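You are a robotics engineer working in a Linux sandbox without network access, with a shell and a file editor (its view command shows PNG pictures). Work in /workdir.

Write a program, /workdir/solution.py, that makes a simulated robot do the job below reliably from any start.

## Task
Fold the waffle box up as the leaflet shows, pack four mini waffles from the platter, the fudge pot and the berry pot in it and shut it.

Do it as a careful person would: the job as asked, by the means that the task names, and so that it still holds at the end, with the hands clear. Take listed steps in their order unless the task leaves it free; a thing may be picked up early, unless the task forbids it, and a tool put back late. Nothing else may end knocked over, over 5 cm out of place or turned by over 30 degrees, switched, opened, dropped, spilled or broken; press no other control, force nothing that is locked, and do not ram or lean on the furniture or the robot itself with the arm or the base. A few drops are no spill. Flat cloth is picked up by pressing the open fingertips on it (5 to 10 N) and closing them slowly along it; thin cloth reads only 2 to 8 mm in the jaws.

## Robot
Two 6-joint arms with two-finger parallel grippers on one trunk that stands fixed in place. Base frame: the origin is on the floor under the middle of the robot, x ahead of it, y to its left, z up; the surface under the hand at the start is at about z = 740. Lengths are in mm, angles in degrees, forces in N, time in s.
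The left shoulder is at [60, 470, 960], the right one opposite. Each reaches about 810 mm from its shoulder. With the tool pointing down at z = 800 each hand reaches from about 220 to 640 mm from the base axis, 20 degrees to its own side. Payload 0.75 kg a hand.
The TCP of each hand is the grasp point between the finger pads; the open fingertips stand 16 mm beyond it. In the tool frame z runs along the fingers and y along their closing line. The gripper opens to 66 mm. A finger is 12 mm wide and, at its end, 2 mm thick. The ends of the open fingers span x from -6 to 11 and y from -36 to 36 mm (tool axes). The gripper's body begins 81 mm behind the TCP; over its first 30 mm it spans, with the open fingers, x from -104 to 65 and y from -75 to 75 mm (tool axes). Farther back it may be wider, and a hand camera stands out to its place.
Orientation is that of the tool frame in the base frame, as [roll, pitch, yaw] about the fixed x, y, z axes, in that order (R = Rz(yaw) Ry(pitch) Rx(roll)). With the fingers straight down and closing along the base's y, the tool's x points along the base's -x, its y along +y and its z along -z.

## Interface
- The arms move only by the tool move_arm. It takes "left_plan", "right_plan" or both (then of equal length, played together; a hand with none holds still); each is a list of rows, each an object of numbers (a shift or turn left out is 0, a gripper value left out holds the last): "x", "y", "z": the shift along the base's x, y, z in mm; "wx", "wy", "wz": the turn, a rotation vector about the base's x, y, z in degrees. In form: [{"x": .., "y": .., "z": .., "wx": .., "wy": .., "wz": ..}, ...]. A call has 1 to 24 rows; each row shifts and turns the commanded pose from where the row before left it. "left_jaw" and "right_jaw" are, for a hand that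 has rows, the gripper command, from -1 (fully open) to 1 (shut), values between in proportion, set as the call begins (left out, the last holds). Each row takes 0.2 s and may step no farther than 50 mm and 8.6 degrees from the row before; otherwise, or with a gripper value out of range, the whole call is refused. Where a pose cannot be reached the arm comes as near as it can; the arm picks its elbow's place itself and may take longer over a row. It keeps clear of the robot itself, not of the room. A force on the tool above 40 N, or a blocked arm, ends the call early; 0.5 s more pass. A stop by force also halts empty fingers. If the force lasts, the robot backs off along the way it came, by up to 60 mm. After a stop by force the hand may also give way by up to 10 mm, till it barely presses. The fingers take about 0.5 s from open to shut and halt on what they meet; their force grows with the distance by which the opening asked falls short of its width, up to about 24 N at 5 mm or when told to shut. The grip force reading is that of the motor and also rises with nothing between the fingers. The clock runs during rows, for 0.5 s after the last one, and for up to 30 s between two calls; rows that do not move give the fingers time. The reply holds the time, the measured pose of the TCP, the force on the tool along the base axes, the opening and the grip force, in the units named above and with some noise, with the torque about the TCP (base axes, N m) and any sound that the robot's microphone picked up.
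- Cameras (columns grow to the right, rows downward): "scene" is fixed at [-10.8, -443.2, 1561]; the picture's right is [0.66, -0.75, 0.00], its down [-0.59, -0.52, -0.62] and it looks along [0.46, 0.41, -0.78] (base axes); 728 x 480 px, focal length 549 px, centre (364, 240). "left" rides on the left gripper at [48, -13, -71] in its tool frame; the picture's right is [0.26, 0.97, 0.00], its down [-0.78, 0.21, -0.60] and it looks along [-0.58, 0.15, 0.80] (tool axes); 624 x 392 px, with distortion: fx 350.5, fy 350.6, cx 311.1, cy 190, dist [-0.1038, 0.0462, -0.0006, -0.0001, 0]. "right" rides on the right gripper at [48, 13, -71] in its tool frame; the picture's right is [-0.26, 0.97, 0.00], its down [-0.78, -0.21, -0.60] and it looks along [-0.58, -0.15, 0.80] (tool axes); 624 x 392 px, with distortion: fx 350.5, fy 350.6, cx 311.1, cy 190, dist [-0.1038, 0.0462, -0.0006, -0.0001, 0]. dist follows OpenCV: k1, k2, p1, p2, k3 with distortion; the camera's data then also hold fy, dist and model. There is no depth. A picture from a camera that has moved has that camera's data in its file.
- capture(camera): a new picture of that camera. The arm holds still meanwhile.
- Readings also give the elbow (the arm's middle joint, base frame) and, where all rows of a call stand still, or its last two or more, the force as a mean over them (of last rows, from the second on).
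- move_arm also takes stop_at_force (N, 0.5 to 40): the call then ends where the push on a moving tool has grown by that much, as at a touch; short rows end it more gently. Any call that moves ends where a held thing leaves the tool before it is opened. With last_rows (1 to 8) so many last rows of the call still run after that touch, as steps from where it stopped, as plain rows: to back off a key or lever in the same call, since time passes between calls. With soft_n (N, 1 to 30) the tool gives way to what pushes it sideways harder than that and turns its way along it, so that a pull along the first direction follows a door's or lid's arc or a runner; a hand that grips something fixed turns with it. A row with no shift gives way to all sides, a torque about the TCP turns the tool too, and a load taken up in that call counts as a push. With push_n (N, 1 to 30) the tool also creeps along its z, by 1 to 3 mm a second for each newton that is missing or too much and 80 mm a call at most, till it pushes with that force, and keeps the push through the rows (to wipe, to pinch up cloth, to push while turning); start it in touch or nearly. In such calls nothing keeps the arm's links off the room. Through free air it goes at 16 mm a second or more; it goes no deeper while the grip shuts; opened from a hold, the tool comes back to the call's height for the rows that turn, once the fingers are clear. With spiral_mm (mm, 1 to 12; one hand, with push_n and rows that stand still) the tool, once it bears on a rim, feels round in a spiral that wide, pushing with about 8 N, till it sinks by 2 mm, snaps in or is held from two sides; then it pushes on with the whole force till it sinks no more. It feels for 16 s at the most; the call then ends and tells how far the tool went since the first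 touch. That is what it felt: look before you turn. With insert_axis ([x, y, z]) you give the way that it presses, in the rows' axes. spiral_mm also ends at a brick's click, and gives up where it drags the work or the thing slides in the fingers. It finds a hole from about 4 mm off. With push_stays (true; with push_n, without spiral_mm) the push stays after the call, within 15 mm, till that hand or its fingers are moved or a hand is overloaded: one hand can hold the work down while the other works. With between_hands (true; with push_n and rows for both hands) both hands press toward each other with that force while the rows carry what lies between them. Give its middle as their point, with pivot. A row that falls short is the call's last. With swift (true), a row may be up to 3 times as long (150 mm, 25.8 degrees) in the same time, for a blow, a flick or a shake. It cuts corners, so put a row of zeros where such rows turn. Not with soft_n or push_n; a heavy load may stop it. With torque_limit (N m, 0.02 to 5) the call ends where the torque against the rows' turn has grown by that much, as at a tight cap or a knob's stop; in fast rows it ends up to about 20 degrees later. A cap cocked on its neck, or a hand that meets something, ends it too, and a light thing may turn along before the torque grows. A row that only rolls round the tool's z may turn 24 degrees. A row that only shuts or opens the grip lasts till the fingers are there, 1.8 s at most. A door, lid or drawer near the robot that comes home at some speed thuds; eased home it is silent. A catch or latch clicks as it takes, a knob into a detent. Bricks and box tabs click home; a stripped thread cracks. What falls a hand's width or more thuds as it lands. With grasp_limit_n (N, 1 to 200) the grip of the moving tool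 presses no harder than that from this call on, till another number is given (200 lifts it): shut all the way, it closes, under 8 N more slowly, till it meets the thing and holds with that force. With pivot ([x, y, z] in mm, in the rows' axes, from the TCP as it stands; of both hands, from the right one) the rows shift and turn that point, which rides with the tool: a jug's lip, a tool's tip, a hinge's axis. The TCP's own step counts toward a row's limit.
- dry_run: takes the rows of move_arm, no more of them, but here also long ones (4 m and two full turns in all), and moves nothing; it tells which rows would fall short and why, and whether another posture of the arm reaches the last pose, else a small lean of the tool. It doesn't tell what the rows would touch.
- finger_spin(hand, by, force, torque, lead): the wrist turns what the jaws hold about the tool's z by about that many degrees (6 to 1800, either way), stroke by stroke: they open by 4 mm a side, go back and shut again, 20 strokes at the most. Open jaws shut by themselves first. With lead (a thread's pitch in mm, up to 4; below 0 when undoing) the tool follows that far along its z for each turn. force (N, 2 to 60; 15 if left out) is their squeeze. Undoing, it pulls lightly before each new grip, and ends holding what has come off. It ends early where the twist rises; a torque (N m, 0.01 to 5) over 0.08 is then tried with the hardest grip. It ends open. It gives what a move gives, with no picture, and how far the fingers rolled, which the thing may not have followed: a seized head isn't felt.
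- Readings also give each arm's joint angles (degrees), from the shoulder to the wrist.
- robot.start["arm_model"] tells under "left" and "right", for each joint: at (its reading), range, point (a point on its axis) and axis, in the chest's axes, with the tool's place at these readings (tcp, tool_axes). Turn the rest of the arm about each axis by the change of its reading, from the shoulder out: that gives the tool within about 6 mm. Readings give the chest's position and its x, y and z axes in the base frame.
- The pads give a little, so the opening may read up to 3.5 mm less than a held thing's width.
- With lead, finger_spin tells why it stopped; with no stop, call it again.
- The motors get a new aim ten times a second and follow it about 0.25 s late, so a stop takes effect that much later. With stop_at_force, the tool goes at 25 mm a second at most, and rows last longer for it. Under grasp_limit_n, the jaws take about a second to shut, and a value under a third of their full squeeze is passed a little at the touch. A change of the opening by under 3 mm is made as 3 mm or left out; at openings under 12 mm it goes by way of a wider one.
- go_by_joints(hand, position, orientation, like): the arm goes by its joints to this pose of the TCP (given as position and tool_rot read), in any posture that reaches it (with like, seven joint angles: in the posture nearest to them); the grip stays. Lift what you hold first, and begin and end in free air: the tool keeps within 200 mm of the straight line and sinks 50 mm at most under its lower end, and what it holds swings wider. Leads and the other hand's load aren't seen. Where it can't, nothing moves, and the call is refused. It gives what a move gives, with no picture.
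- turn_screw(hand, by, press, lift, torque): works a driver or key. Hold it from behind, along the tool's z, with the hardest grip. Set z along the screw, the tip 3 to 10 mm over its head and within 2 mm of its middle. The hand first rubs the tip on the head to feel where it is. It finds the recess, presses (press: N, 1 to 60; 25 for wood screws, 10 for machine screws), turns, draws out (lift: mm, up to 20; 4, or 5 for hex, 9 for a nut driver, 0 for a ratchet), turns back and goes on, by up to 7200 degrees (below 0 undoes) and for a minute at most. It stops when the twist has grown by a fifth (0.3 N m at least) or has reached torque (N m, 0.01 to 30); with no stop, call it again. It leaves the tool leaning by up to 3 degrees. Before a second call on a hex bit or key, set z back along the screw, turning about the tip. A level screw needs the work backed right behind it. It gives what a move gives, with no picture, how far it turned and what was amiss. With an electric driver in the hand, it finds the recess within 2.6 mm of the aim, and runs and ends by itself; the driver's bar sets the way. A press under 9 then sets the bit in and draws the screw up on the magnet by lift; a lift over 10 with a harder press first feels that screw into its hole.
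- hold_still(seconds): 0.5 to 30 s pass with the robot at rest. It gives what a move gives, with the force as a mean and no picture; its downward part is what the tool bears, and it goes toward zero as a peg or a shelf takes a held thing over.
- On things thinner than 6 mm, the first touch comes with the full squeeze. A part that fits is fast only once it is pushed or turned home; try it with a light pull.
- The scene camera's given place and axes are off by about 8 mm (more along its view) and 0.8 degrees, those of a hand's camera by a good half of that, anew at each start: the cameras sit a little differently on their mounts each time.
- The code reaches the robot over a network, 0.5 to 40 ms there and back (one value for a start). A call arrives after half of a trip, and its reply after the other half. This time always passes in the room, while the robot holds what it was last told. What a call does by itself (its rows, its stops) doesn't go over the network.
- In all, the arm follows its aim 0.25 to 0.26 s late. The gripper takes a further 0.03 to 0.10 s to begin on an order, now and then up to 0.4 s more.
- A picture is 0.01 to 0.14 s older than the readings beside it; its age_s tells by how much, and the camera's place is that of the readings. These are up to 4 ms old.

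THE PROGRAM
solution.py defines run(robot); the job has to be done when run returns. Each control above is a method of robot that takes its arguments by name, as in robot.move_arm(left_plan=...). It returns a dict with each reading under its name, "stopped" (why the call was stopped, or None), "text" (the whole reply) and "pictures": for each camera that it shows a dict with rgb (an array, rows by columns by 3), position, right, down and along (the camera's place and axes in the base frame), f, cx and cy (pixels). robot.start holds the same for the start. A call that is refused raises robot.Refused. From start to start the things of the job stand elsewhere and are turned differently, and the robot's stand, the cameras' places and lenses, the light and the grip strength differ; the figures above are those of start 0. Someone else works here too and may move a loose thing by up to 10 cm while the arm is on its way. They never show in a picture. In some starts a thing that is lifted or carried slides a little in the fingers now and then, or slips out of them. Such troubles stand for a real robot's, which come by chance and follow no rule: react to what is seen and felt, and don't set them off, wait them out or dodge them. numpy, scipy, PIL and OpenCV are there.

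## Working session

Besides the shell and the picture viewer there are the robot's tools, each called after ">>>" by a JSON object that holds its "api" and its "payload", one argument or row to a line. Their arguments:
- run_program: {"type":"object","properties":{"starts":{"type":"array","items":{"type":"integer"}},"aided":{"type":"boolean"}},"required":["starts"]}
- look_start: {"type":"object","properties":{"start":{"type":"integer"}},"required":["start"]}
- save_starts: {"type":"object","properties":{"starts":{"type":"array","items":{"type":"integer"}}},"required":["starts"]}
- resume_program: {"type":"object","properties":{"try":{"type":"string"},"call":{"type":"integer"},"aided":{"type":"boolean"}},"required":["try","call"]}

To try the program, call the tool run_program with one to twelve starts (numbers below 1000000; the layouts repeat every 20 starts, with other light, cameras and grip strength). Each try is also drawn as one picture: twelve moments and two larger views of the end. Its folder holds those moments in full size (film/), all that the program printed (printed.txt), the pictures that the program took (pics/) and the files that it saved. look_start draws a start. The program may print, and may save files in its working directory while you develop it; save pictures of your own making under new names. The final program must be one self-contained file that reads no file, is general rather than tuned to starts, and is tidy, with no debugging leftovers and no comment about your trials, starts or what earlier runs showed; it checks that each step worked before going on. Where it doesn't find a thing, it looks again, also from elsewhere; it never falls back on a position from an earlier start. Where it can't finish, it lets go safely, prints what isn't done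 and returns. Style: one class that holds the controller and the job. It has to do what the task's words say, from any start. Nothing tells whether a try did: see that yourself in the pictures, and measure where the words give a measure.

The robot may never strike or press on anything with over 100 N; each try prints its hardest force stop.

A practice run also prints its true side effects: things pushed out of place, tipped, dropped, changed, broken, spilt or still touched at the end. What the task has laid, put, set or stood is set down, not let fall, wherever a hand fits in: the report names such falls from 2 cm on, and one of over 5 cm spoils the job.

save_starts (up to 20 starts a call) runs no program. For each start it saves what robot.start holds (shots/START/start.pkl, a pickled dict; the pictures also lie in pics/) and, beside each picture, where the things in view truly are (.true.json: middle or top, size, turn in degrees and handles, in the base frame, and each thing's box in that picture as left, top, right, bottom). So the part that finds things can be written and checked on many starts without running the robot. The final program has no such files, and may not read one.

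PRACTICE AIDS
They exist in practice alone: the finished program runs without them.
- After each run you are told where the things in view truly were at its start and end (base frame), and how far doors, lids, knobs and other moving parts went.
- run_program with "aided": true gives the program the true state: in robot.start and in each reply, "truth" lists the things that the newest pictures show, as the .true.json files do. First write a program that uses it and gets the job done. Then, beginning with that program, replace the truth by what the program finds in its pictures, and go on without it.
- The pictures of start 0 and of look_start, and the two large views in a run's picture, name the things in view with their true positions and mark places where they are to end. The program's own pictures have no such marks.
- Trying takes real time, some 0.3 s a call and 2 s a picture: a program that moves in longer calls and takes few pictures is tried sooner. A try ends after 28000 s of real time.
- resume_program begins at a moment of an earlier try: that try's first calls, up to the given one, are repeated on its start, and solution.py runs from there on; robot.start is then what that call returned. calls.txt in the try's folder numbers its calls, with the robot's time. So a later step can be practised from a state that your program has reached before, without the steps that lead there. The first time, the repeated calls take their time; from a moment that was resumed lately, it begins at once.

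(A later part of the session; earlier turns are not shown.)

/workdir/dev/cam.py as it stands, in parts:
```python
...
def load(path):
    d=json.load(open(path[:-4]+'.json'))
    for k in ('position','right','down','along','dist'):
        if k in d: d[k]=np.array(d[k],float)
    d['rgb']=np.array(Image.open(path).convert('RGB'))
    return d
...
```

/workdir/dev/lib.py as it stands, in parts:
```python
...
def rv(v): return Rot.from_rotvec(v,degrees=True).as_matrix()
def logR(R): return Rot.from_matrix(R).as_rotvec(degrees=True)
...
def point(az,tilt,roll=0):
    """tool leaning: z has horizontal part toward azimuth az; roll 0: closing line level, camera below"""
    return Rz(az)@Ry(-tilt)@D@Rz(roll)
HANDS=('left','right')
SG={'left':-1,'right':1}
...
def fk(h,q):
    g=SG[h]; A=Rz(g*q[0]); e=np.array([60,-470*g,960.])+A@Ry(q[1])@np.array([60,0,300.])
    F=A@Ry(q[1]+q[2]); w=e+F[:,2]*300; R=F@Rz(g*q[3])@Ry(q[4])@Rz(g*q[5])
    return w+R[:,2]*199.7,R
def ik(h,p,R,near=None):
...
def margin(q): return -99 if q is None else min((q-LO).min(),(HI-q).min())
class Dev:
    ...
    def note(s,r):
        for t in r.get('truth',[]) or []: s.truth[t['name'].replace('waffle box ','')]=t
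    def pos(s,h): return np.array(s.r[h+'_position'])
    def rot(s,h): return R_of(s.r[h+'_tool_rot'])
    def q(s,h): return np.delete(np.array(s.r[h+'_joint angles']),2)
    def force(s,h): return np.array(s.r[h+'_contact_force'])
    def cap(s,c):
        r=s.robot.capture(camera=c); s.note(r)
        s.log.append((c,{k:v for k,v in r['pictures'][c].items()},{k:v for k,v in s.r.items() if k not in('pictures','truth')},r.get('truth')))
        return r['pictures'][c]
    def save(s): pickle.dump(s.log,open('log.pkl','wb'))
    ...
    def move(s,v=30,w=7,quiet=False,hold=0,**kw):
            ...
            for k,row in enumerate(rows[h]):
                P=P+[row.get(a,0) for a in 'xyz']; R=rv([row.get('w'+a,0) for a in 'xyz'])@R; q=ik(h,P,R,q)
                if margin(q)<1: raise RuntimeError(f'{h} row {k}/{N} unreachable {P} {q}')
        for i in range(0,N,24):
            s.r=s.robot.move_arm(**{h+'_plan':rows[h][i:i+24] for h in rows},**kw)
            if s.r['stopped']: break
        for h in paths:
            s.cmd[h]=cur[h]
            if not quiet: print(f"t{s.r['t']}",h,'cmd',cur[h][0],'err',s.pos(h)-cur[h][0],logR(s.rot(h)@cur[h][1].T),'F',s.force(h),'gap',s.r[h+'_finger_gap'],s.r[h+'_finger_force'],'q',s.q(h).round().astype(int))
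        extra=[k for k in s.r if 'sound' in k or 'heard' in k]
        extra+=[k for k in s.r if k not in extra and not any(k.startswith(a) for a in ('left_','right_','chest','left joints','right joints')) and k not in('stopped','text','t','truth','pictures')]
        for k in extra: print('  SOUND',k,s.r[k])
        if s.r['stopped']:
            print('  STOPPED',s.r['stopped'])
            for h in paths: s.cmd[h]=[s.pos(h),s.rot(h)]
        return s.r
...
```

>>> {"api": "run_program", "payload": {
  "starts": [3,6],
  "aided": true
}}

```text
start 3: the program ran to its end; ended at 94 s after 62 calls; force stops 0; side effects: none; picture: runs/008_start3/film.png
truly, at the start (base frame, mm): waffle box middle [473.0, 55.0, 741.0], turned -14.0 degrees; mini waffle middle [399.0, -221.0, 758.0], turned -96.0 degrees; waffle box inside top [473.0, 56.0, 743.0], turned -14.0 degrees; mini waffle middle [387.0, -305.0, 758.0], turned -101.0 degrees; mini waffle middle [472.0, -317.0, 758.0], turned -95.0 degrees; mini waffle middle [484.0, -234.0, 758.0], turned -100.0 degrees; fudge pot middle [569.0, -246.0, 764.0], turned -89.0 degrees; berry pot middle [557.0, -329.0, 764.0], turned -109.0 degrees; waffle box left side middle [359.0, 84.0, 741.0], turned to 0.0 degrees (shut 90.0, open 0.0); waffle box left front ear middle [329.0, -35.0, 741.0], turned to -0.0 degrees (shut 90.0, open 0.0); platter middle [477.0, -275.0, 744.0], turned -98.0 degrees; waffle box front wall middle [442.0, -64.0, 741.0], turned to -0.0 degrees (shut 90.0, open 0.0); waffle box wall top middle [435.0, -92.0, 741.0], turned to -0.0 degrees (shut 90.0, open 0.0); waffle box inner wall middle [428.0, -119.0, 741.0], turned to 0.0 degrees (shut 90.0, open 0.0); waffle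 box left back ear middle [389.0, 202.0, 741.0], turned to 0.0 degrees (shut 90.0, open 0.0); waffle box back wall middle [503.0, 173.0, 741.0], turned to -0.0 degrees (shut 90.0, open 0.0)
truly, at the end (base frame, mm): waffle box middle [473.0, 55.0, 741.0], turned -14.0 degrees; mini waffle middle [399.0, -221.0, 758.0], turned -96.0 degrees; waffle box inside top [473.0, 56.0, 743.0], turned -14.0 degrees; mini waffle middle [387.0, -305.0, 758.0], turned -101.0 degrees; mini waffle middle [484.0, -234.0, 758.0], turned -100.0 degrees; fudge pot middle [569.0, -246.0, 764.0], turned -89.0 degrees; berry pot middle [557.0, -329.0, 764.0], turned -109.0 degrees; waffle box wall top middle [435.0, -92.0, 741.0], turned to -0.0 degrees (shut 90.0, open 0.0); waffle box front wall middle [442.0, -64.0, 741.0], turned to -0.0 degrees (shut 90.0, open 0.0); waffle box inner wall middle [428.0, -119.0, 741.0], turned to 0.0 degrees (shut 90.0, open 0.0); waffle box right front ear middle [556.0, -93.0, 741.0], turned to -0.0 degrees (shut 90.0, open 0.0); waffle box left lid wing middle [429.0, 316.0, 741.0], turned to 0.0 degrees (shut 90.0, open 0.0); waffle box left back ear middle [389.0, 202.0, 741.0], turned to 0.0 degrees (shut 90.0, open 0.0); waffle box right side middle [586.0, 26.0, 741.0], turned to 0.0 degrees (shut 90.0, open 0.0); platter middle [477.0, -275.0, 744.0], turned -98.0 degrees; waffle box left front ear middle [329.0, -35.0, 741.0], turned to -0.0 degrees (shut 90.0, open 0.0)
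truly, parts that move: waffle box left side turns from 90 (shut) to 0 (open) degrees: 0 at the start, 0 to 0 on the way, 0 at the end; waffle box left front ear turns from 90 (shut) to 0 (open) degrees: -0 at the start, -0 to -0 on the way, -0 at the end; waffle box front wall turns from 90 (shut) to 0 (open) degrees: -0 at the start, -0 to -0 on the way, -0 at the end; waffle box wall top turns from 90 (shut) to 0 (open) degrees: -0 at the start, -0 to -0 on the way, -0 at the end; waffle box inner wall turns from 90 (shut) to 0 (open) degrees: 0 at the start, 0 to 0 on the way, 0 at the end; waffle box left back ear turns from 90 (shut) to 0 (open) degrees: 0 at the start, 0 to 0 on the way, 0 at the end; waffle box back wall turns from 90 (shut) to 0 (open) degrees: -0 at the start, -0 to -0 on the way, -0 at the end; waffle box left lid wing turns from 90 (shut) to 0 (open) degrees: 0 at the start, 0 to 0 on the way, 0 at the end
t: 3.1
left_position: [349.0, 299.1, 972.2]
left_tool_rot: [179.2, -1.3, 180.0]
left_contact_force: [4.4, -2.6, 0.3]
left_moment: [0.05, 0.12, 0.03]
left_finger_gap: 66.1
left_finger_force: 0.0
left_joint angles: [30.5, -0.9, 0.0, 108.1, 0.0, 74.3, 30.5]
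left_elbow: [107.1, 441.9, 1261.1]
right_position: [345.7, -303.0, 975.5]
right_tool_rot: [-179.4, -1.0, -179.9]
right_contact_force: [-0.5, -2.2, -0.5]
right_moment: [-0.05, 0.14, -0.02]
right_finger_gap: 66.1
right_finger_force: 0.1
right_joint angles: [30.3, -2.2, 0.0, 109.1, 0.0, 74.4, 30.1]
right_elbow: [100.9, -446.1, 1262.1]
chest position: [0.1, 0.1, 960.1]
chest axes: [[1.0, 0.0, 0.0], [0.0, 1.0, 0.0], [0.0, 0.0, 1.0]]

start 6: the program ran to its end; ended at 95 s after 62 calls; force stops 0; side effects: none; picture: runs/008_start6/film.png
truly, at the start (base frame, mm): waffle box middle [442.0, 42.0, 741.0], turned -23.0 degrees; mini waffle middle [461.0, -344.0, 758.0], turned -81.0 degrees; waffle box inside top [443.0, 44.0, 743.0], turned -23.0 degrees; mini waffle middle [376.0, -353.0, 758.0], turned -87.0 degrees; mini waffle middle [452.0, -260.0, 758.0], turned -86.0 degrees; mini waffle middle [366.0, -270.0, 758.0], turned -82.0 degrees; fudge pot middle [537.0, -251.0, 764.0], turned -75.0 degrees; berry pot middle [547.0, -334.0, 764.0], turned -95.0 degrees; waffle box left front ear middle [287.0, -25.0, 741.0], turned to -0.0 degrees (shut 90.0, open 0.0); waffle box left side middle [334.0, 88.0, 741.0], turned to 0.0 degrees (shut 90.0, open 0.0); waffle box front wall middle [394.0, -70.0, 741.0], turned to -0.0 degrees (shut 90.0, open 0.0); waffle box wall top middle [383.0, -97.0, 741.0], turned to -0.0 degrees (shut 90.0, open 0.0); waffle box inner wall middle [372.0, -123.0, 741.0], turned to 0.0 degrees (shut 90.0, open 0.0); platter middle [456.0, -302.0, 744.0], turned -84.0 degrees; waffle box left back ear middle [381.0, 200.0, 741.0], turned to 0.0 degrees (shut 90.0, open 0.0); waffle box right front ear middle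 [502.0, -116.0, 741.0], turned to -0.0 degrees (shut 90.0, open 0.0)
truly, at the end (base frame, mm): waffle box middle [442.0, 42.0, 741.0], turned -23.0 degrees; mini waffle middle [461.0, -344.0, 758.0], turned -81.0 degrees; waffle box inside top [443.0, 44.0, 743.0], turned -23.0 degrees; mini waffle middle [376.0, -353.0, 758.0], turned -87.0 degrees; mini waffle middle [452.0, -260.0, 758.0], turned -86.0 degrees; mini waffle middle [366.0, -270.0, 758.0], turned -82.0 degrees; fudge pot middle [537.0, -251.0, 764.0], turned -75.0 degrees; berry pot middle [547.0, -334.0, 764.0], turned -95.0 degrees; waffle box right front ear middle [502.0, -116.0, 741.0], turned to -0.0 degrees (shut 90.0, open 0.0); waffle box front wall middle [394.0, -70.0, 741.0], turned to -0.0 degrees (shut 90.0, open 0.0); waffle box wall top middle [383.0, -97.0, 741.0], turned to -0.0 degrees (shut 90.0, open 0.0); waffle box inner wall middle [372.0, -123.0, 741.0], turned to 0.0 degrees (shut 90.0, open 0.0); waffle box right side middle [550.0, -3.0, 741.0], turned to 0.0 degrees (shut 90.0, open 0.0); waffle box left lid wing middle [437.0, 308.0, 741.0], turned to 0.0 degrees (shut 90.0, open 0.0); waffle box left back ear middle [381.0, 200.0, 741.0], turned to 0.0 degrees (shut 90.0, open 0.0); platter middle [456.0, -302.0, 744.0], turned -84.0 degrees
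truly, parts that move: waffle box left front ear turns from 90 (shut) to 0 (open) degrees: -0 at the start, -0 to -0 on the way, -0 at the end; waffle box left side turns from 90 (shut) to 0 (open) degrees: 0 at the start, 0 to 0 on the way, 0 at the end; waffle box front wall turns from 90 (shut) to 0 (open) degrees: -0 at the start, -0 to -0 on the way, -0 at the end; waffle box wall top turns from 90 (shut) to 0 (open) degrees: -0 at the start, -0 to -0 on the way, -0 at the end; waffle box inner wall turns from 90 (shut) to 0 (open) degrees: 0 at the start, 0 to 0 on the way, 0 at the end; waffle box left back ear turns from 90 (shut) to 0 (open) degrees: 0 at the start, 0 to 0 on the way, 0 at the end; waffle box right front ear turns from 90 (shut) to 0 (open) degrees: -0 at the start, -0 to -0 on the way, -0 at the end; waffle box left lid wing turns from 90 (shut) to 0 (open) degrees: 0 at the start, 0 to 0 on the way, 0 at the end
t: 3.0
left_position: [349.4, 299.9, 971.9]
left_tool_rot: [179.3, -1.4, 179.8]
left_contact_force: [3.7, -1.4, 0.0]
left_moment: [0.06, 0.08, 0.0]
left_finger_gap: 65.9
left_finger_force: 0.0
left_joint angles: [30.4, -0.9, 0.0, 108.3, 0.1, 74.2, 30.2]
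left_elbow: [107.1, 442.0, 1260.8]
right_position: [349.8, -300.0, 972.5]
right_tool_rot: [-179.2, -1.1, -179.9]
right_contact_force: [3.6, 2.2, 0.4]
right_moment: [-0.04, 0.11, -0.02]
right_finger_gap: 65.9
right_finger_force: 0.0
right_joint angles: [30.4, -1.0, 0.0, 108.2, -0.1, 74.2, 30.3]
right_elbow: [107.0, -442.1, 1260.9]
chest position: [0.0, 0.2, 960.0]
chest axes: [[1.0, 0.0, 0.0], [0.0, 1.0, 0.0], [0.0, 0.0, 1.0]]
```

```bash
cd /workdir; python3 -c "
import sys,pickle; sys.path.insert(0,'dev')
import numpy as np
np.set_printoptions(precision=2,suppress=True,linewidth=200)
for s in (3,6):
  O=pickle.load(open(f'runs/008_start{s}/fr.pkl','rb'))
  for h in ('left','right'):
    o=[x for x in O if x[0]==h]; qc=np.array([x[2] for x in o]); qm=np.array([x[3] for x in o])
    for b in range(4):
        k=np.arange(b*14+1,b*14+14,2); e=(qc-qm)[k]; dq=qc[k]-qc[k-1]
        up=np.array([e[dq[:,j]>0,j].mean() for j in range(6)]); dn=np.array([e[dq[:,j]<0,j].mean() for j in range(6)])
        sd=np.array([np.sqrt(((e[:,j]-np.where(dq[:,j]>0,up[j],dn[j]))**2).mean()) for j in range(6)])
        print(s,h[0],qc[k[0]].round().astype(int),'mid',(up+dn)/2,'half',(up-dn)/2,'sd',sd)
" 2>/dev/null
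```

```text
3 l [ 42  20 113   5  24  -6] mid [-0.03 -0.93 -0.37 -0.14 -0.27 -0.05] half [ 0.08  0.77  0.31  0.12  0.36 -0.09] sd [0.05 0.16 0.27 0.16 0.25 0.2 ]
3 l [ 61  11 127 -58  39  17] mid [ 0.07 -0.68 -0.43 -0.2  -0.11  0.31] half [0.18 0.47 0.37 0.19 0.3  0.09] sd [0.1  0.25 0.09 0.24 0.14 0.18]
3 l [  31   29   87   27   37 -118] mid [ 0.13 -1.1  -0.67 -0.04  0.01  0.47] half [ 0.08  0.87  0.07  0.16  0.29 -0.03] sd [0.11 0.19 0.17 0.24 0.21 0.21]
3 l [ 23   6 133   3  43  21] mid [ 0.14 -0.58 -0.38 -0.09 -0.2   0.21] half [0.16 0.54 0.31 0.22 0.1  0.05] sd [0.13 0.16 0.17 0.11 0.12 0.13]
3 r [ 42  20 113   5  24  -6] mid [-0.02 -0.84 -0.51  0.16 -0.06 -0.03] half [0.26 0.71 0.27 0.13 0.3  0.31] sd [0.14 0.18 0.2  0.25 0.31 0.42]
3 r [31 24 88 -2 70 32] mid [-0.04 -1.11 -0.41 -0.05 -0.26 -0.2 ] half [0.17 0.62 0.43 0.2  0.3  0.34] sd [0.14 0.26 0.21 0.09 0.17 0.21]
3 r [ 64  14 121 -62  29  15] mid [-0.18 -0.64 -0.44 -0.34 -0.22  0.25] half [0.21 0.71 0.24 0.32 0.34 0.25] sd [0.19 0.15 0.18 0.27 0.18 0.37]
3 r [  32   38   78   27   52 -133] mid [-0.14 -0.96 -0.63  0.46 -0.01 -0.2 ] half [0.22 0.75 0.29 0.19 0.33 0.16] sd [0.12 0.19 0.2  0.14 0.14 0.13]
6 l [ 42  20 113   5  24  -6] mid [-0.1  -0.93 -0.43  0.2  -0.24 -0.2 ] half [0.09 0.72 0.23 0.39 0.27 0.3 ] sd [0.07 0.16 0.18 0.14 0.26 0.29]
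6 l [ 61  11 127 -58  39  17] mid [-0.06 -0.78 -0.35 -0.25 -0.15  0.04] half [0.13 0.43 0.23 0.25 0.26 0.2 ] sd [0.13 0.21 0.14 0.32 0.23 0.43]
6 l [  31   29   87   27   37 -118] mid [ 0.05 -1.05 -0.63  0.17  0.07  0.16] half [0.09 0.93 0.33 0.14 0.36 0.06] sd [0.1  0.1  0.21 0.12 0.23 0.15]
6 l [ 23   6 133   3  43  21] mid [-0.01 -0.62 -0.44  0.04  0.05 -0.09] half [0.18 0.47 0.37 0.08 0.27 0.21] sd [0.1  0.11 0.16 0.21 0.1  0.34]
6 r [ 42  20 113   5  24  -6] mid [ 0.01 -0.8  -0.47  0.19 -0.42 -0.22] half [0.23 0.64 0.41 0.02 0.09 0.03] sd [0.12 0.13 0.1  0.5  0.28 0.49]
6 r [31 24 88 -2 70 32] mid [-0.01 -1.06 -0.41 -0.15 -0.18  0.09] half [0.16 0.63 0.42 0.18 0.11 0.1 ] sd [0.11 0.25 0.06 0.05 0.06 0.14]
6 r [ 64  14 121 -62  29  15] mid [-0.24 -0.66 -0.4  -0.55 -0.34  0.32] half [ 0.11  0.7   0.35 -0.09  0.24 -0.16] sd [0.17 0.16 0.2  0.19 0.07 0.43]
6 r [  32   38   78   27   52 -133] mid [-0.05 -0.9  -0.83  0.14  0.2   0.14] half [0.11 0.74 0.43 0.11 0.26 0.23] sd [0.07 0.21 0.25 0.11 0.14 0.18]
```

```bash
cd /workdir; cat > dev/t5.py <<'EOF'
import sys,pickle; sys.path.insert(0,'dev')
from lib import *
np.set_printoptions(precision=3)
def load(h,q):
    g=SG[h]; A=Rz(g*q[0]); u=A@Ry(q[1])@np.array([60,0,300.]); F=A@Ry(q[1]+q[2]); G=F@Rz(g*q[3]); R=G@Ry(q[4])@Rz(g*q[5])
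    f=F[:,2]*300; c=R@[-12,0,80]; m=lambda v,a: (a[1]*v[0]-a[0]*v[1])*9.81e-3
    hand=0.82*c; fore=1.28*f+hand; up=2.1*u+fore
    return np.array([0,m(up,A[:,1]),m(fore,A[:,1]),m(hand,g*F[:,2]),m(hand,G[:,1]),m(hand,g*R[:,2])])
E=[];S=[];T=[];F=[];Q=[]
for s in (3,6):
  O=pickle.load(open(f'runs/008_start{s}/fr.pkl','rb'))
  for h in HANDS:
    o=[x for x in O if x[0]==h]; qc=np.array([x[2] for x in o]); qm=np.array([x[3] for x in o])
    for k in range(1,len(o),2): E.append(qc[k]-qm[k]); S.append(np.sign(qc[k]-qc[k-1])); T.append(load(h,qm[k])); Q.append(qm[k])
E,S,T,Q=map(np.array,(E,S,T,Q))
for j in range(6):
    A=np.c_[T[:,j],S[:,j],S[:,j]*abs(T[:,j])]; c=np.linalg.lstsq(A,E[:,j],rcond=None)[0]; print(j+1,c,'rms',(E[:,j]-A@c).std().round(2),'T',T[:,j].min().round(1),T[:,j].max().round(1))
EOF
python3 dev/t5.py
```

```text
1 [0.    0.155 0.   ] rms 0.16 T 0.0 0.0
2 [-0.132  0.193  0.072] rms 0.23 T 4.4 8.5
3 [-0.156  0.213  0.031] rms 0.24 T 2.3 3.6
4 [-1.111  0.153  0.201] rms 0.29 T -0.3 0.2
5 [-0.659  0.192  0.174] rms 0.26 T -0.1 0.4
6 [-3.815  0.193 -1.489] rms 0.35 T -0.1 0.0
```

```bash
cd /workdir
cat > dev/ctl.py <<'EOF'
from lib import *
SAG=np.array([0,.132,.156,1.1,.66,2.]); PLAY=np.array([.16,.19,.21,.17,.2,.15]); PLAYT=np.array([0,.072,.031,0,.1,0])
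FLEX=np.array([0,0,0,0,.3,0]); LEVER=np.radians([600,600,450,100,200,20])
def load(h,q):
    g=SG[h]; A=Rz(g*q[0]); u=A@Ry(q[1])@np.array([60,0,300.]); F=A@Ry(q[1]+q[2]); G=F@Rz(g*q[3]); R=G@Ry(q[4])@Rz(g*q[5])
    m=lambda v,a: (a[1]*v[0]-a[0]*v[1])*9.81e-3
    hand=0.82*R@[-12,0,80]; fore=1.28*F[:,2]*300+hand; up=2.1*u+fore
    return np.array([0,m(up,A[:,1]),m(fore,A[:,1]),m(hand,g*F[:,2]),m(hand,G[:,1]),m(hand,g*R[:,2])])
KNOWN={(473,55):({'left':[-0.39,-0.19,0.28,0.68,-0.15,-2.88],'right':[-0.93,-0.26,0.04,2.87,0.29,-2.36]},(471.65,54.9,-14.12))}
def tip(p,R,y=0,x=3.5): return np.array(p,float)-R@np.array([x,y,16.]),R
class Ctl(Dev):
    def __init__(s,robot,state=None):
        s.robot=robot; s.r=robot.start; s.log=[]; s.truth={}; s.note(robot.start)
        if state:
            s.__dict__.update(pickle.load(open(state,'rb'))); return
        s.off,s.pose=KNOWN[tuple(int(v) for v in s.truth['waffle box']['centre'][:2])]
        s.cmd={}; s.aim={}; s.sign={h:np.zeros(6) for h in HANDS}; s.bias={h:np.zeros(6) for h in HANDS}
        for h in HANDS:
            p=[350,-SG[h]*300,980]
            s.r=robot.go_by_joints(hand=h,position=p,orientation=[180,0,180]); s.cmd[h]=[np.array(p,float),D]
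        for h in HANDS: s.aim[h]=s.qt(h)
        s.calls=2
    def mark(s,name):
        pickle.dump({k:getattr(s,k) for k in ('off','pose','cmd','aim','sign','bias','truth','r','calls')},open(f'/workdir/marks/{name}.pkl','wb')); print('MARK',name,'t',s.r['t'])
    def W(s,x,y,z): return np.array([*s.pose[:2],740.])+Rz(s.pose[2])@np.array([x,y,z],float)
    def Bx(s,p): return Rz(-s.pose[2])@(np.array(p)-[*s.pose[:2],740.])
    def qt(s,h):
        q=s.q(h); q2=ik(h,s.pos(h),s.rot(h),q); q=q2 if q2 is not None and np.abs(q2-q).max()<.3 else q
        return q+s.off[h]+FLEX*load(h,q)
    def now(s,h): return fk(h,s.qt(h))
    def goal(s,h): return fk(h,s.aim[h])
    def tipnow(s,h,y=0): p,R=s.now(h); return s.Bx(p+R@[3.5,y,16])
    def order(s,h,q):
        T=load(h,q); return fk(h,q-s.off[h]-(FLEX+SAG)*T+s.sign[h]*(PLAY+PLAYT*np.abs(T))+s.bias[h])
    def play(s,Q,hold=0,quiet=False,**kw):
        rows={}; cmds={}
        for h,qs in Q.items():
            rows[h]=[]; cmds[h]=[]; cur=s.cmd[h]; prev=s.aim[h]
            for q in qs:
                if margin(q)<1: raise RuntimeError(f'{h} unreachable {q}')
                dq=q-prev; flip=(np.abs(dq)>0.01)&(np.sign(dq)!=s.sign[h]); s.sign[h]=np.where(flip,np.sign(dq),s.sign[h]); s.bias[h]=s.bias[h]*np.exp(-np.abs(dq)/3); prev=q
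                nxt=s.order(h,q); d=nxt[0]-cur[0]; o=logR(nxt[1]@cur[1].T); k=min(1,49/max(1e-9,np.linalg.norm(d)),8.5/max(1e-9,np.linalg.norm(o)))
                cur=[cur[0]+d*k,rv(o*k)@cur[1]]; rows[h].append(dict(zip(('x','y','z','wx','wy','wz'),map(float,np.r_[d,o]*k)))); cmds[h].append(cur)
            rows[h]+=[{}]*hold; s.aim[h]=prev; s.cmd[h]=cur
        N=len(next(iter(rows.values())))
        for i in range(0,N,24):
            s.r=s.robot.move_arm(**{h+'_plan':rows[h][i:i+24] for h in rows},**kw)
            for k in s.r:
                if not k.startswith(('left_','right_','chest','left joints','right joints')) and k not in('stopped','text','t','truth','pictures','stops so far'): print('  NOTE',k,s.r[k])
            if s.r['stopped']: break
        if s.r['stopped']:
            for h in Q: s.cmd[h]=[s.pos(h),s.rot(h)]; s.aim[h]=s.qt(h); s.bias[h]*=0
        if not quiet:
            for h in Q: s.show(h)
    def show(s,h):
        (p,R),(P,G)=s.now(h),s.goal(h)
        print(f"t{s.r['t']}",h[0],'tip',s.Bx(p+R@[3.5,0,16]),'err',Rz(-s.pose[2])@(p+R@[3.5,0,16]-P-G@[3.5,0,16]),'F',(Rz(-s.pose[2])@s.force(h)).round().astype(int),'gap',s.r[h+'_finger_gap'],'q',s.q(h).round().astype(int))
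    def move(s,v=25,w=6,**kw):
        paths={h:kw.pop(h) for h in HANDS if h in kw}
        paths={h:p if isinstance(p,list) else [p] for h,p in paths.items()}
        Q={h:[] for h in paths}; cur={h:s.goal(h) for h in paths}
        for i in range(max(len(p) for p in paths.values())):
            st={}
            for h,p in paths.items():
                P,R=p[min(i,len(p)-1)]; P=cur[h][0] if P is None else np.array(P,float); R=cur[h][1] if R is None else R
                st[h]=(cur[h],P-cur[h][0],logR(R@cur[h][1].T)); cur[h]=(P,R)
            n=int(max([1]+[np.ceil(max(np.linalg.norm(d)/v,np.linalg.norm(o)/w)) for _,d,o in st.values()]))
            for h,((p0,R0),d,o) in st.items():
                for k in range(1,n+1):
                    q=ik(h,p0+d*k/n,rv(o*k/n)@R0,Q[h][-1] if Q[h] else s.aim[h])
                    if margin(q)<1: raise RuntimeError(f'{h} unreachable {p0+d*k/n} {q}')
                    Q[h].append(q)
        s.play(Q,**kw)
    def jmove(s,**kw):
        Q={}
        for h in HANDS:
            if h in kw:
                q1=ik(h,*kw.pop(h))
                if margin(q1)<1: raise RuntimeError(f'{h} unreachable {q1}')
                Q[h]=(s.aim[h],q1)
        n=1
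        while True:
            P={h:[fk(h,a+(b-a)*k/n) for k in range(n+1)] for h,(a,b) in Q.items()}
            if all(np.linalg.norm(u[0]-v[0])<35 and np.linalg.norm(logR(u[1]@v[1].T))<7.5 for p in P.values() for u,v in zip(p,p[1:])): break
            n+=1
        s.play({h:[a+(b-a)*k/n for k in range(1,n+1)] for h,(a,b) in Q.items()},**kw)
    def settle(s,*hands,tol=0.8,n=4,quiet=False):
        for it in range(n):
            todo=[h for h in hands if np.linalg.norm(s.now(h)[0]-s.goal(h)[0])>tol]
            if not todo: break
            for h in todo:
                e=s.aim[h]-s.qt(h); act=np.abs(e)*LEVER>0.3; same=np.sign(e)==s.sign[h]
                s.bias[h]=np.where(act,np.where(same,s.bias[h]+e,0.5*s.bias[h]),s.bias[h]); s.sign[h]=np.where(act,np.sign(e),s.sign[h])
            s.play({h:[s.aim[h]] for h in todo},quiet=quiet)
    def by(s,h,d,**kw): return s.move(**{h:(s.goal(h)[0]+Rz(s.pose[2])@np.array(d,float),None)},**kw)
    def pt(s,az,tilt,roll=0): return point(az+s.pose[2],tilt,roll)
    def state(s,tag='',cam='scene'):
        s.cap(cam); T={t['name'].replace('waffle box ',''):t for t in s.log[-1][3]}
        b=T.get('waffle box')
        print('  STATE',tag,b and (b['centre'],b['yaw'],b['tilt']),{''.join(w[0] for w in n.split())+('g' if 'wing' in n else ''):t['now'] for n,t in T.items() if 'now' in t and abs(t['now'])>0.5})
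EOF
mkdir -p marks
cat > solution.py <<'EOF'
import sys; sys.path.insert(0,'/workdir/dev')
from ctl import *
def run(robot):
    d=Ctl(robot); W=d.W
    Rr=d.pt(70,25); Rl=d.pt(0,30,90)
    d.jmove(right=tip(W(-10,-60,90),Rr),left=tip(W(-150,50,90),Rl),right_jaw=1,left_jaw=1)
    d.move(right=tip(W(-10,-60,10),Rr),left=tip(W(-150,50,8),Rl))
    d.settle('left','right')
    for z in (5,3,1,-1,-3):
        d.move(right=tip(W(-10,-60,z+2),Rr),left=tip(W(-150,50,z),Rl))
    d.move(left=tip(W(-148,50,1),Rl))
    d.move(left=tip(W(-140,50,1),Rl),v=3)
    d.state('touch')
    for a in (10,20,40,60,80):
        r=47; d.move(left=tip(W(-91.7-r*np.cos(np.radians(a)),50,1+r*np.sin(np.radians(a))),Rl),v=4)
        d.state(a)
    d.mark('a')
    d.by('left',(-60,0,20))
    d.state('off')
    robot.hold_still(seconds=5); d.state('later')
    d.save()
EOF
```

```text
(no output)
```

>>> {"api": "run_program", "payload": {
  "starts": [3],
  "aided": true
}}

```text
start 3: the program ran to its end; ended at 31 s after 30 calls; force stops 0; side effects: wx box is still touched; picture: runs/009_start3/film.png
truly, at the start (base frame, mm): waffle box middle [473.0, 55.0, 741.0], turned -14.0 degrees; mini waffle middle [399.0, -221.0, 758.0], turned -96.0 degrees; waffle box inside top [473.0, 56.0, 743.0], turned -14.0 degrees; mini waffle middle [387.0, -305.0, 758.0], turned -101.0 degrees; mini waffle middle [472.0, -317.0, 758.0], turned -95.0 degrees; mini waffle middle [484.0, -234.0, 758.0], turned -100.0 degrees; fudge pot middle [569.0, -246.0, 764.0], turned -89.0 degrees; berry pot middle [557.0, -329.0, 764.0], turned -109.0 degrees; waffle box left side middle [359.0, 84.0, 741.0], turned to 0.0 degrees (shut 90.0, open 0.0); waffle box left front ear middle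 [329.0, -35.0, 741.0], turned to -0.0 degrees (shut 90.0, open 0.0); platter middle [477.0, -275.0, 744.0], turned -98.0 degrees; waffle box front wall middle [442.0, -64.0, 741.0], turned to -0.0 degrees (shut 90.0, open 0.0); waffle box wall top middle [435.0, -92.0, 741.0], turned to -0.0 degrees (shut 90.0, open 0.0); waffle box inner wall middle [428.0, -119.0, 741.0], turned to 0.0 degrees (shut 90.0, open 0.0); waffle box left back ear middle [389.0, 202.0, 741.0], turned to 0.0 degrees (shut 90.0, open 0.0); waffle box back wall middle [503.0, 173.0, 741.0], turned to -0.0 degrees (shut 90.0, open 0.0)
truly, at the end (base frame, mm): waffle box middle [475.0, 58.0, 741.0], turned -14.0 degrees; mini waffle middle [399.0, -221.0, 758.0], turned -96.0 degrees; waffle box inside top [476.0, 60.0, 743.0], turned -14.0 degrees; mini waffle middle [387.0, -305.0, 758.0], turned -101.0 degrees; mini waffle middle [472.0, -317.0, 758.0], turned -95.0 degrees; mini waffle middle [484.0, -234.0, 758.0], turned -100.0 degrees; fudge pot middle [569.0, -246.0, 764.0], turned -89.0 degrees; berry pot middle [557.0, -329.0, 764.0], turned -109.0 degrees; waffle box front wall middle [445.0, -61.0, 741.0], turned to 0.0 degrees (shut 90.0, open 0.0); waffle box wall top middle [438.0, -89.0, 741.0], turned to -0.0 degrees (shut 90.0, open 0.0); waffle box left side middle [362.0, 87.0, 741.0], turned to 0.0 degrees (shut 90.0, open 0.0); waffle box inner wall middle [431.0, -116.0, 742.0], turned to -0.0 degrees (shut 90.0, open 0.0); waffle box left front ear middle [332.0, -32.0, 741.0], turned to 0.0 degrees (shut 90.0, open 0.0); waffle box left back ear middle [392.0, 205.0, 742.0], turned to 0.0 degrees (shut 90.0, open 0.0); waffle box right front ear middle [559.0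, -90.0, 742.0], turned to 0.0 degrees (shut 90.0, open 0.0); waffle box right side middle [589.0, 29.0, 742.0], turned to 0.0 degrees (shut 90.0, open 0.0)
truly, parts that move: waffle box left side turns from 90 (shut) to 0 (open) degrees: 0 at the start, 0 to 0 on the way, 0 at the end; waffle box left front ear turns from 90 (shut) to 0 (open) degrees: -0 at the start, -0 to -0 on the way, 0 at the end; waffle box front wall turns from 90 (shut) to 0 (open) degrees: -0 at the start, -0 to -0 on the way, 0 at the end; waffle box wall top turns from 90 (shut) to 0 (open) degrees: -0 at the start, -0 to -0 on the way, -0 at the end; waffle box inner wall turns from 90 (shut) to 0 (open) degrees: 0 at the start, 0 to 0 on the way, -0 at the end; waffle box left back ear turns from 90 (shut) to 0 (open) degrees: 0 at the start, 0 to 0 on the way, 0 at the end; waffle box back wall turns from 90 (shut) to 0 (open) degrees: -0 at the start, -0 to -0 on the way, -0 at the end; waffle box left lid wing turns from 90 (shut) to 0 (open) degrees: 0 at the start, 0 to 0 on the way, 0 at the end
9.9 -59.7  11.5] err [0.1 0.3 1.5] F [0 2 1] gap 0.0 q [50 50 73  2 32 -8]
t11.3 l tip [-149.3   49.4    8.3] err [ 0.7 -0.6  0.3] F [ 0 -1 -1] gap 0.0 q [ 61  30 120 -69  23  22]
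t11.3 r tip [ -9.9 -60.8  10.6] err [ 0.1 -0.8  0.6] F [-3 -5  1] gap 0.0 q [50 50 73  2 32 -8]
t12.0 l tip [-149.1   49.4    6.1] err [ 0.9 -0.6  1.1] F [-3  3  2] gap 0.0 q [ 61  30 119 -69  23  22]
t12.0 r tip [-10.6 -60.3   8.4] err [-0.6 -0.3  1.4] F [-2 -4  2] gap 0.0 q [50 50 72  2 32 -8]
t12.7 l tip [-148.5   48.8    3.8] err [ 1.5 -1.2  0.8] F [-1  2  2] gap 0.0 q [ 61  30 119 -69  23  22]
t12.7 r tip [ -9.9 -58.8   7.4] err [0.1 1.2 2.4] F [-3 -6  3] gap 0.0 q [50 51 72  2 32 -8]
t13.5 l tip [-147.8   48.3    2.4] err [ 2.2 -1.7  1.4] F [-1  2  2] gap 0.0 q [ 61  31 119 -69  23  22]
t13.5 r tip [ -9.1 -57.5   7.2] err [0.9 2.5 4.2] F [-2 -4  5] gap 0.0 q [50 51 72  2 32 -8]
t14.2 l tip [-147.3   48.7    1.3] err [ 2.7 -1.3  2.3] F [-1  1  4] gap 0.0 q [ 61  31 119 -70  23  23]
t14.2 r tip [ -8.6 -56.5   7.1] err [1.4 3.5 6.1] F [-2 -6  7] gap 0.0 q [50 51 72  2 32 -8]
t14.9 l tip [-146.8   48.4    1.4] err [ 3.2 -1.6  4.4] F [-8  5 11] gap 0.0 q [ 61  31 119 -70  23  24]
t14.9 r tip [ -8.4 -56.    7.1] err [1.6 4.  8.1] F [-3 -5  7] gap 0.0 q [50 51 72  2 32 -8]
t15.8 l tip [-146.2   49.     1.6] err [ 1.8 -1.   0.6] F [ 1 -1 -3] gap 0.0 q [ 61  31 119 -70  23  23]
t17.0 l tip [-141.    48.9    2.1] err [-1.  -1.1  1.1] F [-3  3  2] gap 0.0 q [ 60  31 118 -69  23  21]
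  STATE touch ([475.0, 57.0, 741.0], -14.0, 0) {}
t18.1 l tip [-136.9   50.4    9.3] err [1.1 0.4 0.2] F [ 1 -2 -3] gap 0.0 q [ 60  30 118 -66  23  17]
  STATE 10 ([475.0, 57.0, 741.0], -14.0, 0) {}
t19.3 l tip [-136.1   50.5   16.3] err [-0.2  0.5 -0.8] F [ 0  0 -4] gap 0.0 q [ 60  29 117 -63  24  14]
  STATE 20 ([475.0, 57.0, 741.0], -14.0, 0) {}
t20.9 l tip [-127.5   50.5   30.7] err [ 0.2  0.5 -0.5] F [ 0  0 -4] gap 0.0 q [ 58  28 116 -58  25   7]
  STATE 40 ([475.0, 58.0, 741.0], -14.0, 0) {}
t22.4 l tip [-115.    51.4   41. ] err [ 0.2  1.4 -0.7] F [-1  0 -3] gap 0.0 q [ 57  27 114 -53  26   1]
  STATE 60 ([475.0, 58.0, 741.0], -14.0, 0) {}
t24.0 l tip [-99.6  51.5  47.1] err [ 0.3  1.5 -0.1] F [-3  1  1] gap 0.0 q [ 55  27 111 -49  26  -5]
  STATE 80 ([475.0, 58.0, 741.0], -14.0, 0) {}
MARK a t 24.0
t25.1 l tip [-157.9   48.2   66.5] err [ 1.9 -1.8 -0.8] F [ 3 -2 -3] gap 0.0 q [ 62  20 120 -52  28   4]
  STATE off ([475.0, 58.0, 741.0], -14.0, 0) {}
  STATE later ([475.0, 58.0, 741.0], -14.0, 0) {}
```

```bash
cd /workdir; cat > solution.py <<'EOF'
import sys; sys.path.insert(0,'/workdir/dev')
from ctl import *
def run(robot):
    d=Ctl(robot); W=d.W
    Rr=d.pt(70,25); Rl=d.pt(0,35,90)
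    d.jmove(right=tip(W(-10,-60,90),Rr),left=tip(W(-150,50,90),Rl),right_jaw=1,left_jaw=1,quiet=True)
    d.move(right=tip(W(-10,-60,10),Rr),left=tip(W(-150,50,8),Rl),quiet=True)
    d.move(right=tip(W(-12,-65,-2),Rr),left=tip(W(-150,50,-1),Rl),v=3)
    d.move(left=tip(W(-146,50,0),Rl))
    d.move(left=tip(W(-140,50,0),Rl),v=3)
    d.move(left=tip(W(-134,50,1),Rl),v=3)
    d.state('touch','left')
    for a in (5,10,20,40,60,80):
        r=43; d.move(left=tip(W(-91.7-r*np.cos(np.radians(a)),50,1+r*np.sin(np.radians(a))),Rl),v=4)
        d.state(a,'left')
    d.mark('a')
    d.by('left',(-60,0,20))
    d.state('off')
    robot.hold_still(seconds=5); d.state('later')
    d.save()
EOF
```

```text
(no output)
```

>>> {"api": "run_program", "payload": {
  "starts": [3],
  "aided": true
}}

```text
start 3: the program ran to its end; ended at 26 s after 25 calls; force stops 0; side effects: wx box is still touched; picture: runs/010_start3/film.png
truly, at the start (base frame, mm): waffle box middle [473.0, 55.0, 741.0], turned -14.0 degrees; mini waffle middle [399.0, -221.0, 758.0], turned -96.0 degrees; waffle box inside top [473.0, 56.0, 743.0], turned -14.0 degrees; mini waffle middle [387.0, -305.0, 758.0], turned -101.0 degrees; mini waffle middle [472.0, -317.0, 758.0], turned -95.0 degrees; mini waffle middle [484.0, -234.0, 758.0], turned -100.0 degrees; fudge pot middle [569.0, -246.0, 764.0], turned -89.0 degrees; berry pot middle [557.0, -329.0, 764.0], turned -109.0 degrees; waffle box left side middle [359.0, 84.0, 741.0], turned to 0.0 degrees (shut 90.0, open 0.0); waffle box left front ear middle [329.0, -35.0, 741.0], turned to -0.0 degrees (shut 90.0, open 0.0); platter middle [477.0, -275.0, 744.0], turned -98.0 degrees; waffle box front wall middle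 [442.0, -64.0, 741.0], turned to -0.0 degrees (shut 90.0, open 0.0); waffle box wall top middle [435.0, -92.0, 741.0], turned to -0.0 degrees (shut 90.0, open 0.0); waffle box inner wall middle [428.0, -119.0, 741.0], turned to 0.0 degrees (shut 90.0, open 0.0); waffle box left back ear middle [389.0, 202.0, 741.0], turned to 0.0 degrees (shut 90.0, open 0.0); waffle box back wall middle [503.0, 173.0, 741.0], turned to -0.0 degrees (shut 90.0, open 0.0)
truly, at the end (base frame, mm): waffle box middle [475.0, 55.0, 741.0], turned -15.0 degrees; mini waffle middle [399.0, -221.0, 758.0], turned -96.0 degrees; waffle box inside top [475.0, 56.0, 743.0], turned -15.0 degrees; mini waffle middle [387.0, -305.0, 758.0], turned -101.0 degrees; mini waffle middle [472.0, -317.0, 758.0], turned -95.0 degrees; mini waffle middle [484.0, -234.0, 758.0], turned -100.0 degrees; fudge pot middle [569.0, -246.0, 764.0], turned -89.0 degrees; berry pot middle [557.0, -329.0, 764.0], turned -109.0 degrees; waffle box front wall middle [443.0, -63.0, 742.0], turned to 0.0 degrees (shut 90.0, open 0.0); waffle box wall top middle [436.0, -91.0, 742.0], turned to -0.0 degrees (shut 90.0, open 0.0); waffle box left side middle [362.0, 85.0, 742.0], turned to 0.0 degrees (shut 90.0, open 0.0); waffle box inner wall middle [428.0, -119.0, 742.0], turned to -0.0 degrees (shut 90.0, open 0.0); waffle box left front ear middle [330.0, -33.0, 742.0], turned to 0.0 degrees (shut 90.0, open 0.0); waffle box left back ear middle [394.0, 203.0, 742.0], turned to 0.0 degrees (shut 90.0, open 0.0); waffle box right front ear middle [556.0, -94.0, 742.0], turned to 0.0 degrees (shut 90.0, open 0.0); waffle box right side middle [588.0, 24.0, 742.0], turned to 0.0 degrees (shut 90.0, open 0.0)
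truly, parts that move: waffle box left side turns from 90 (shut) to 0 (open) degrees: 0 at the start, 0 to 0 on the way, 0 at the end; waffle box left front ear turns from 90 (shut) to 0 (open) degrees: -0 at the start, -0 to -0 on the way, 0 at the end; waffle box front wall turns from 90 (shut) to 0 (open) degrees: -0 at the start, -0 to -0 on the way, 0 at the end; waffle box wall top turns from 90 (shut) to 0 (open) degrees: -0 at the start, -0 to -0 on the way, -0 at the end; waffle box inner wall turns from 90 (shut) to 0 (open) degrees: 0 at the start, 0 to 0 on the way, -0 at the end; waffle box left back ear turns from 90 (shut) to 0 (open) degrees: 0 at the start, 0 to 0 on the way, 0 at the end; waffle box back wall turns from 90 (shut) to 0 (open) degrees: -0 at the start, -0 to -0 on the way, -0 at the end; waffle box left lid wing turns from 90 (shut) to 0 (open) degrees: 0 at the start, 0 to 0 on the way, 0 at the end
t10.1 l tip [-151.1   49.7    1.3] err [-1.1 -0.3  2.3] F [-6  6 11] gap 0.0 q [ 63  31 122 -86  26  41]
t10.1 r tip [-11.4 -58.2   6.7] err [0.6 6.8 8.7] F [-1 -1 13] gap 0.0 q [51 50 74  3 30 -8]
t10.8 l tip [-150.3   49.3    1.3] err [-4.3 -0.7  1.3] F [-14   7  17] gap 0.0 q [ 63  32 122 -86  26  40]
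t11.9 l tip [-145.4   46.     0.7] err [-5.4 -4.   0.7] F [-14   8  16] gap 0.0 q [ 63  32 121 -86  25  40]
t13.0 l tip [-139.1   43.2    1.3] err [-5.1 -6.8  0.3] F [-10   3   8] gap 0.0 q [ 62  32 119 -85  25  38]
  STATE touch ([475.0, 55.0, 741.0], -15.0, 0) {}
t13.8 l tip [-139.    45.5    2.8] err [-4.5 -4.5 -1.9] F [ 2 -2 -4] gap 0.0 q [ 62  32 119 -83  25  36]
  STATE 5 ([475.0, 55.0, 741.0], -15.0, 0) {}
t14.5 l tip [-135.3   49.3    7.5] err [-1.2 -0.7 -0.9] F [ 2 -3 -4] gap 0.0 q [ 61  31 119 -82  25  35]
  STATE 10 ([475.0, 55.0, 741.0], -15.0, 0) {}
t15.5 l tip [-132.    49.6   14.8] err [ 0.1 -0.4 -0.9] F [ 0  0 -2] gap 0.0 q [ 61  30 119 -80  26  32]
  STATE 20 ([475.0, 55.0, 741.0], -15.0, 0) {}
t16.9 l tip [-125.3   49.7   27.5] err [-0.6 -0.3 -1.1] F [ 1  0 -3] gap 0.0 q [ 60  29 118 -75  26  26]
  STATE 40 ([475.0, 55.0, 741.0], -15.0, 0) {}
t18.2 l tip [-112.3   50.8   37.8] err [ 0.9  0.8 -0.4] F [ 0 -1 -3] gap 0.0 q [ 59  28 116 -70  26  19]
  STATE 60 ([475.0, 55.0, 741.0], -15.0, 0) {}
t19.6 l tip [-98.2  49.5  43.5] err [ 1.  -0.5  0.2] F [-2  2  3] gap 0.0 q [ 57  28 114 -67  25  14]
  STATE 80 ([475.0, 55.0, 741.0], -15.0, 0) {}
MARK a t 19.6
t20.7 l tip [-158.4   49.4   63.8] err [ 0.8 -0.6  0.4] F [ 2 -3 -2] gap 0.0 q [ 64  20 123 -67  28  20]
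  STATE off ([475.0, 55.0, 741.0], -15.0, 0) {}
  STATE later ([475.0, 55.0, 741.0], -15.0, 0) {}
```

```bash
cd /workdir
cat > solution.py <<'EOF'
import sys; sys.path.insert(0,'/workdir/dev')
from ctl import *
def run(robot):
    d=Ctl(robot); W=d.W; B=Rz(d.pose[2])
    R0=d.pt(-90,0,0)       # closing line along box x
    sg=np.sign((B.T@R0)[0,1])  # +y finger is toward +x ?
    def P(x,z,a,gap=66,y=20):  # inner fingertip at x,z ; a: outer finger raised by a
        R=B@Ry(a)@B.T@R0
        return tip(W(x,y,z),R,y=sg*gap/2)
    d.jmove(left=P(-82,80,-2),left_jaw=-1,quiet=True)
    d.move(left=P(-82,12,-2),quiet=True)
    d.move(left=P(-82,0,-2),v=3)
    print(d.tipnow('left',33),d.tipnow('left',-33))
    d.state('down','left')
    d.move(left=P(-82,0,-2),left_jaw=1,grasp_limit_n=5,hold=4)
    d.state('sq','left')
    for a in (2,6,10,15):
        d.move(left=P(-82,0,a,gap=d.r['left_finger_gap']),v=3,w=2,hold=1)
        d.state(a,'left')
    d.mark('a')
    d.move(left=(None,None),left_jaw=-1,hold=2)
    d.by('left',(0,0,80))
    d.state('off')
    robot.hold_still(seconds=5); d.state('later')
    d.save()
EOF
```

```text
(no output)
```

>>> {"api": "run_program", "payload": {
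  "starts": [3],
  "aided": true
}}

```text
start 3: the program ran to its end; ended at 31 s after 21 calls; force stops 0; side effects: none; picture: runs/011_start3/film.png
truly, at the start (base frame, mm): waffle box middle [473.0, 55.0, 741.0], turned -14.0 degrees; mini waffle middle [399.0, -221.0, 758.0], turned -96.0 degrees; waffle box inside top [473.0, 56.0, 743.0], turned -14.0 degrees; mini waffle middle [387.0, -305.0, 758.0], turned -101.0 degrees; mini waffle middle [472.0, -317.0, 758.0], turned -95.0 degrees; mini waffle middle [484.0, -234.0, 758.0], turned -100.0 degrees; fudge pot middle [569.0, -246.0, 764.0], turned -89.0 degrees; berry pot middle [557.0, -329.0, 764.0], turned -109.0 degrees; waffle box left side middle [359.0, 84.0, 741.0], turned to 0.0 degrees (shut 90.0, open 0.0); waffle box left front ear middle [329.0, -35.0, 741.0], turned to -0.0 degrees (shut 90.0, open 0.0); platter middle [477.0, -275.0, 744.0], turned -98.0 degrees; waffle box front wall middle [442.0, -64.0, 741.0], turned to -0.0 degrees (shut 90.0, open 0.0); waffle box wall top middle [435.0, -92.0, 741.0], turned to -0.0 degrees (shut 90.0, open 0.0); waffle box inner wall middle [428.0, -119.0, 741.0], turned to 0.0 degrees (shut 90.0, open 0.0); waffle box left back ear middle [389.0, 202.0, 741.0], turned to 0.0 degrees (shut 90.0, open 0.0); waffle box back wall middle [503.0, 173.0, 741.0], turned to -0.0 degrees (shut 90.0, open 0.0)
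truly, at the end (base frame, mm): waffle box middle [503.0, 43.0, 741.0], turned -14.0 degrees; mini waffle middle [399.0, -221.0, 758.0], turned -96.0 degrees; waffle box inside top [503.0, 45.0, 743.0], turned -14.0 degrees; mini waffle middle [387.0, -305.0, 758.0], turned -101.0 degrees; mini waffle middle [472.0, -317.0, 758.0], turned -95.0 degrees; mini waffle middle [484.0, -234.0, 758.0], turned -100.0 degrees; fudge pot middle [569.0, -246.0, 764.0], turned -89.0 degrees; berry pot middle [557.0, -329.0, 764.0], turned -109.0 degrees; waffle box left side middle [389.0, 71.0, 742.0], turned to 0.1 degrees (shut 90.0, open 0.0); waffle box left back ear middle [418.0, 190.0, 742.0], turned to 0.3 degrees (shut 90.0, open 0.0); waffle box left front ear middle [360.0, -48.0, 742.0], turned to -0.0 degrees (shut 90.0, open 0.0); waffle box back wall middle [532.0, 162.0, 741.0], turned to -0.0 degrees (shut 90.0, open 0.0); waffle box front wall middle [473.0, -75.0, 742.0], turned to 0.2 degrees (shut 90.0, open 0.0); waffle box wall top middle [467.0, -103.0, 742.0], turned to -0.0 degrees (shut 90.0, open 0.0); waffle box left lid wing middle [457.0, 305.0, 742.0], turned to 0.0 degrees (shut 90.0, open 0.0); waffle box inner wall middle [460.0, -131.0, 742.0], turned to 0.0 degrees (shut 90.0, open 0.0)
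truly, parts that move: waffle box left side turns from 90 (shut) to 0 (open) degrees: 0 at the start, 0 to 5.1 on the way, 0.1 at the end; waffle box left front ear turns from 90 (shut) to 0 (open) degrees: -0 at the start, -0 to -0 on the way, -0 at the end; waffle box front wall turns from 90 (shut) to 0 (open) degrees: -0 at the start, -0 to 0.2 on the way, 0.2 at the end; waffle box wall top turns from 90 (shut) to 0 (open) degrees: -0 at the start, -0 to -0 on the way, -0 at the end; waffle box inner wall turns from 90 (shut) to 0 (open) degrees: 0 at the start, 0 to 0 on the way, 0 at the end; waffle box left back ear turns from 90 (shut) to 0 (open) degrees: 0 at the start, 0 to 0.3 on the way, 0.3 at the end; waffle box back wall turns from 90 (shut) to 0 (open) degrees: -0 at the start, -0 to 0.1 on the way, -0 at the end; waffle box left lid wing turns from 90 (shut) to 0 (open) degrees: 0 at the start, 0 to 0 on the way, 0 at the end
t9.1 l tip [-113.2   18.7    2.5] err [ 1.8 -1.3  3.6] F [-2  2 12] gap 65.8 q [ 52  41  88  -2  49 -49]
[-80.2  18.5   3.9] [-146.2   18.8    1.1]
  STATE down ([473.0, 54.0, 741.0], -14.0, 0) {}
t15.5 l tip [-112.    18.9    2.3] err [ 3.  -1.1  3.4] F [-4  4 12] gap 59.7 q [ 52  41  88  -2  49 -49]
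  STATE sq ([472.0, 54.0, 741.0], -14.0, 0) {}
t16.6 l tip [-111.    18.3    4.7] err [ 0.8 -1.7  3.6] F [-4  3  7] gap 59.4 q [ 50  43  84   1  55 -52]
  STATE 2 ([472.0, 54.0, 741.0], -14.0, 0) {'ls': 5.1}
t18.8 l tip [-108.6   18.4    5.7] err [ 3.  -1.6  2.6] F [-1  2  3] gap 40.3 q [ 49  45  79   3  60 -55]
  STATE 6 ([469.0, 55.0, 741.0], -14.0, 0) {}
t20.3 l tip [-101.5   17.9    5.5] err [ 0.3 -2.1  2. ] F [-3  2  3] gap 14.5 q [ 48  49  72   5  67 -56]
  STATE 10 ([465.0, 55.0, 741.0], -15.0, 0) {}
t22.1 l tip [-89.3  16.6   3.6] err [-0.3 -3.4  1.7] F [-6  3  4] gap 0.0 q [ 46  55  61   7  77 -58]
  STATE 15 ([474.0, 52.0, 741.0], -14.0, 0) {}
MARK a t 22.1
t23.6 l tip [-91.5   5.8  11.7] err [ -2.5 -14.2   9.8] F [-3 -2 17] gap 63.8 q [ 47  54  60   8  78 -58]
t25.0 l tip [-88.7  19.5  80.1] err [ 0.3 -0.5 -1.8] F [ 1 -1 -2] gap 66.1 q [ 46  48  60   7  86 -57]
  STATE off ([503.0, 43.0, 741.0], -14.0, 0) {}
  STATE later ([503.0, 43.0, 741.0], -14.0, 0) {}
```

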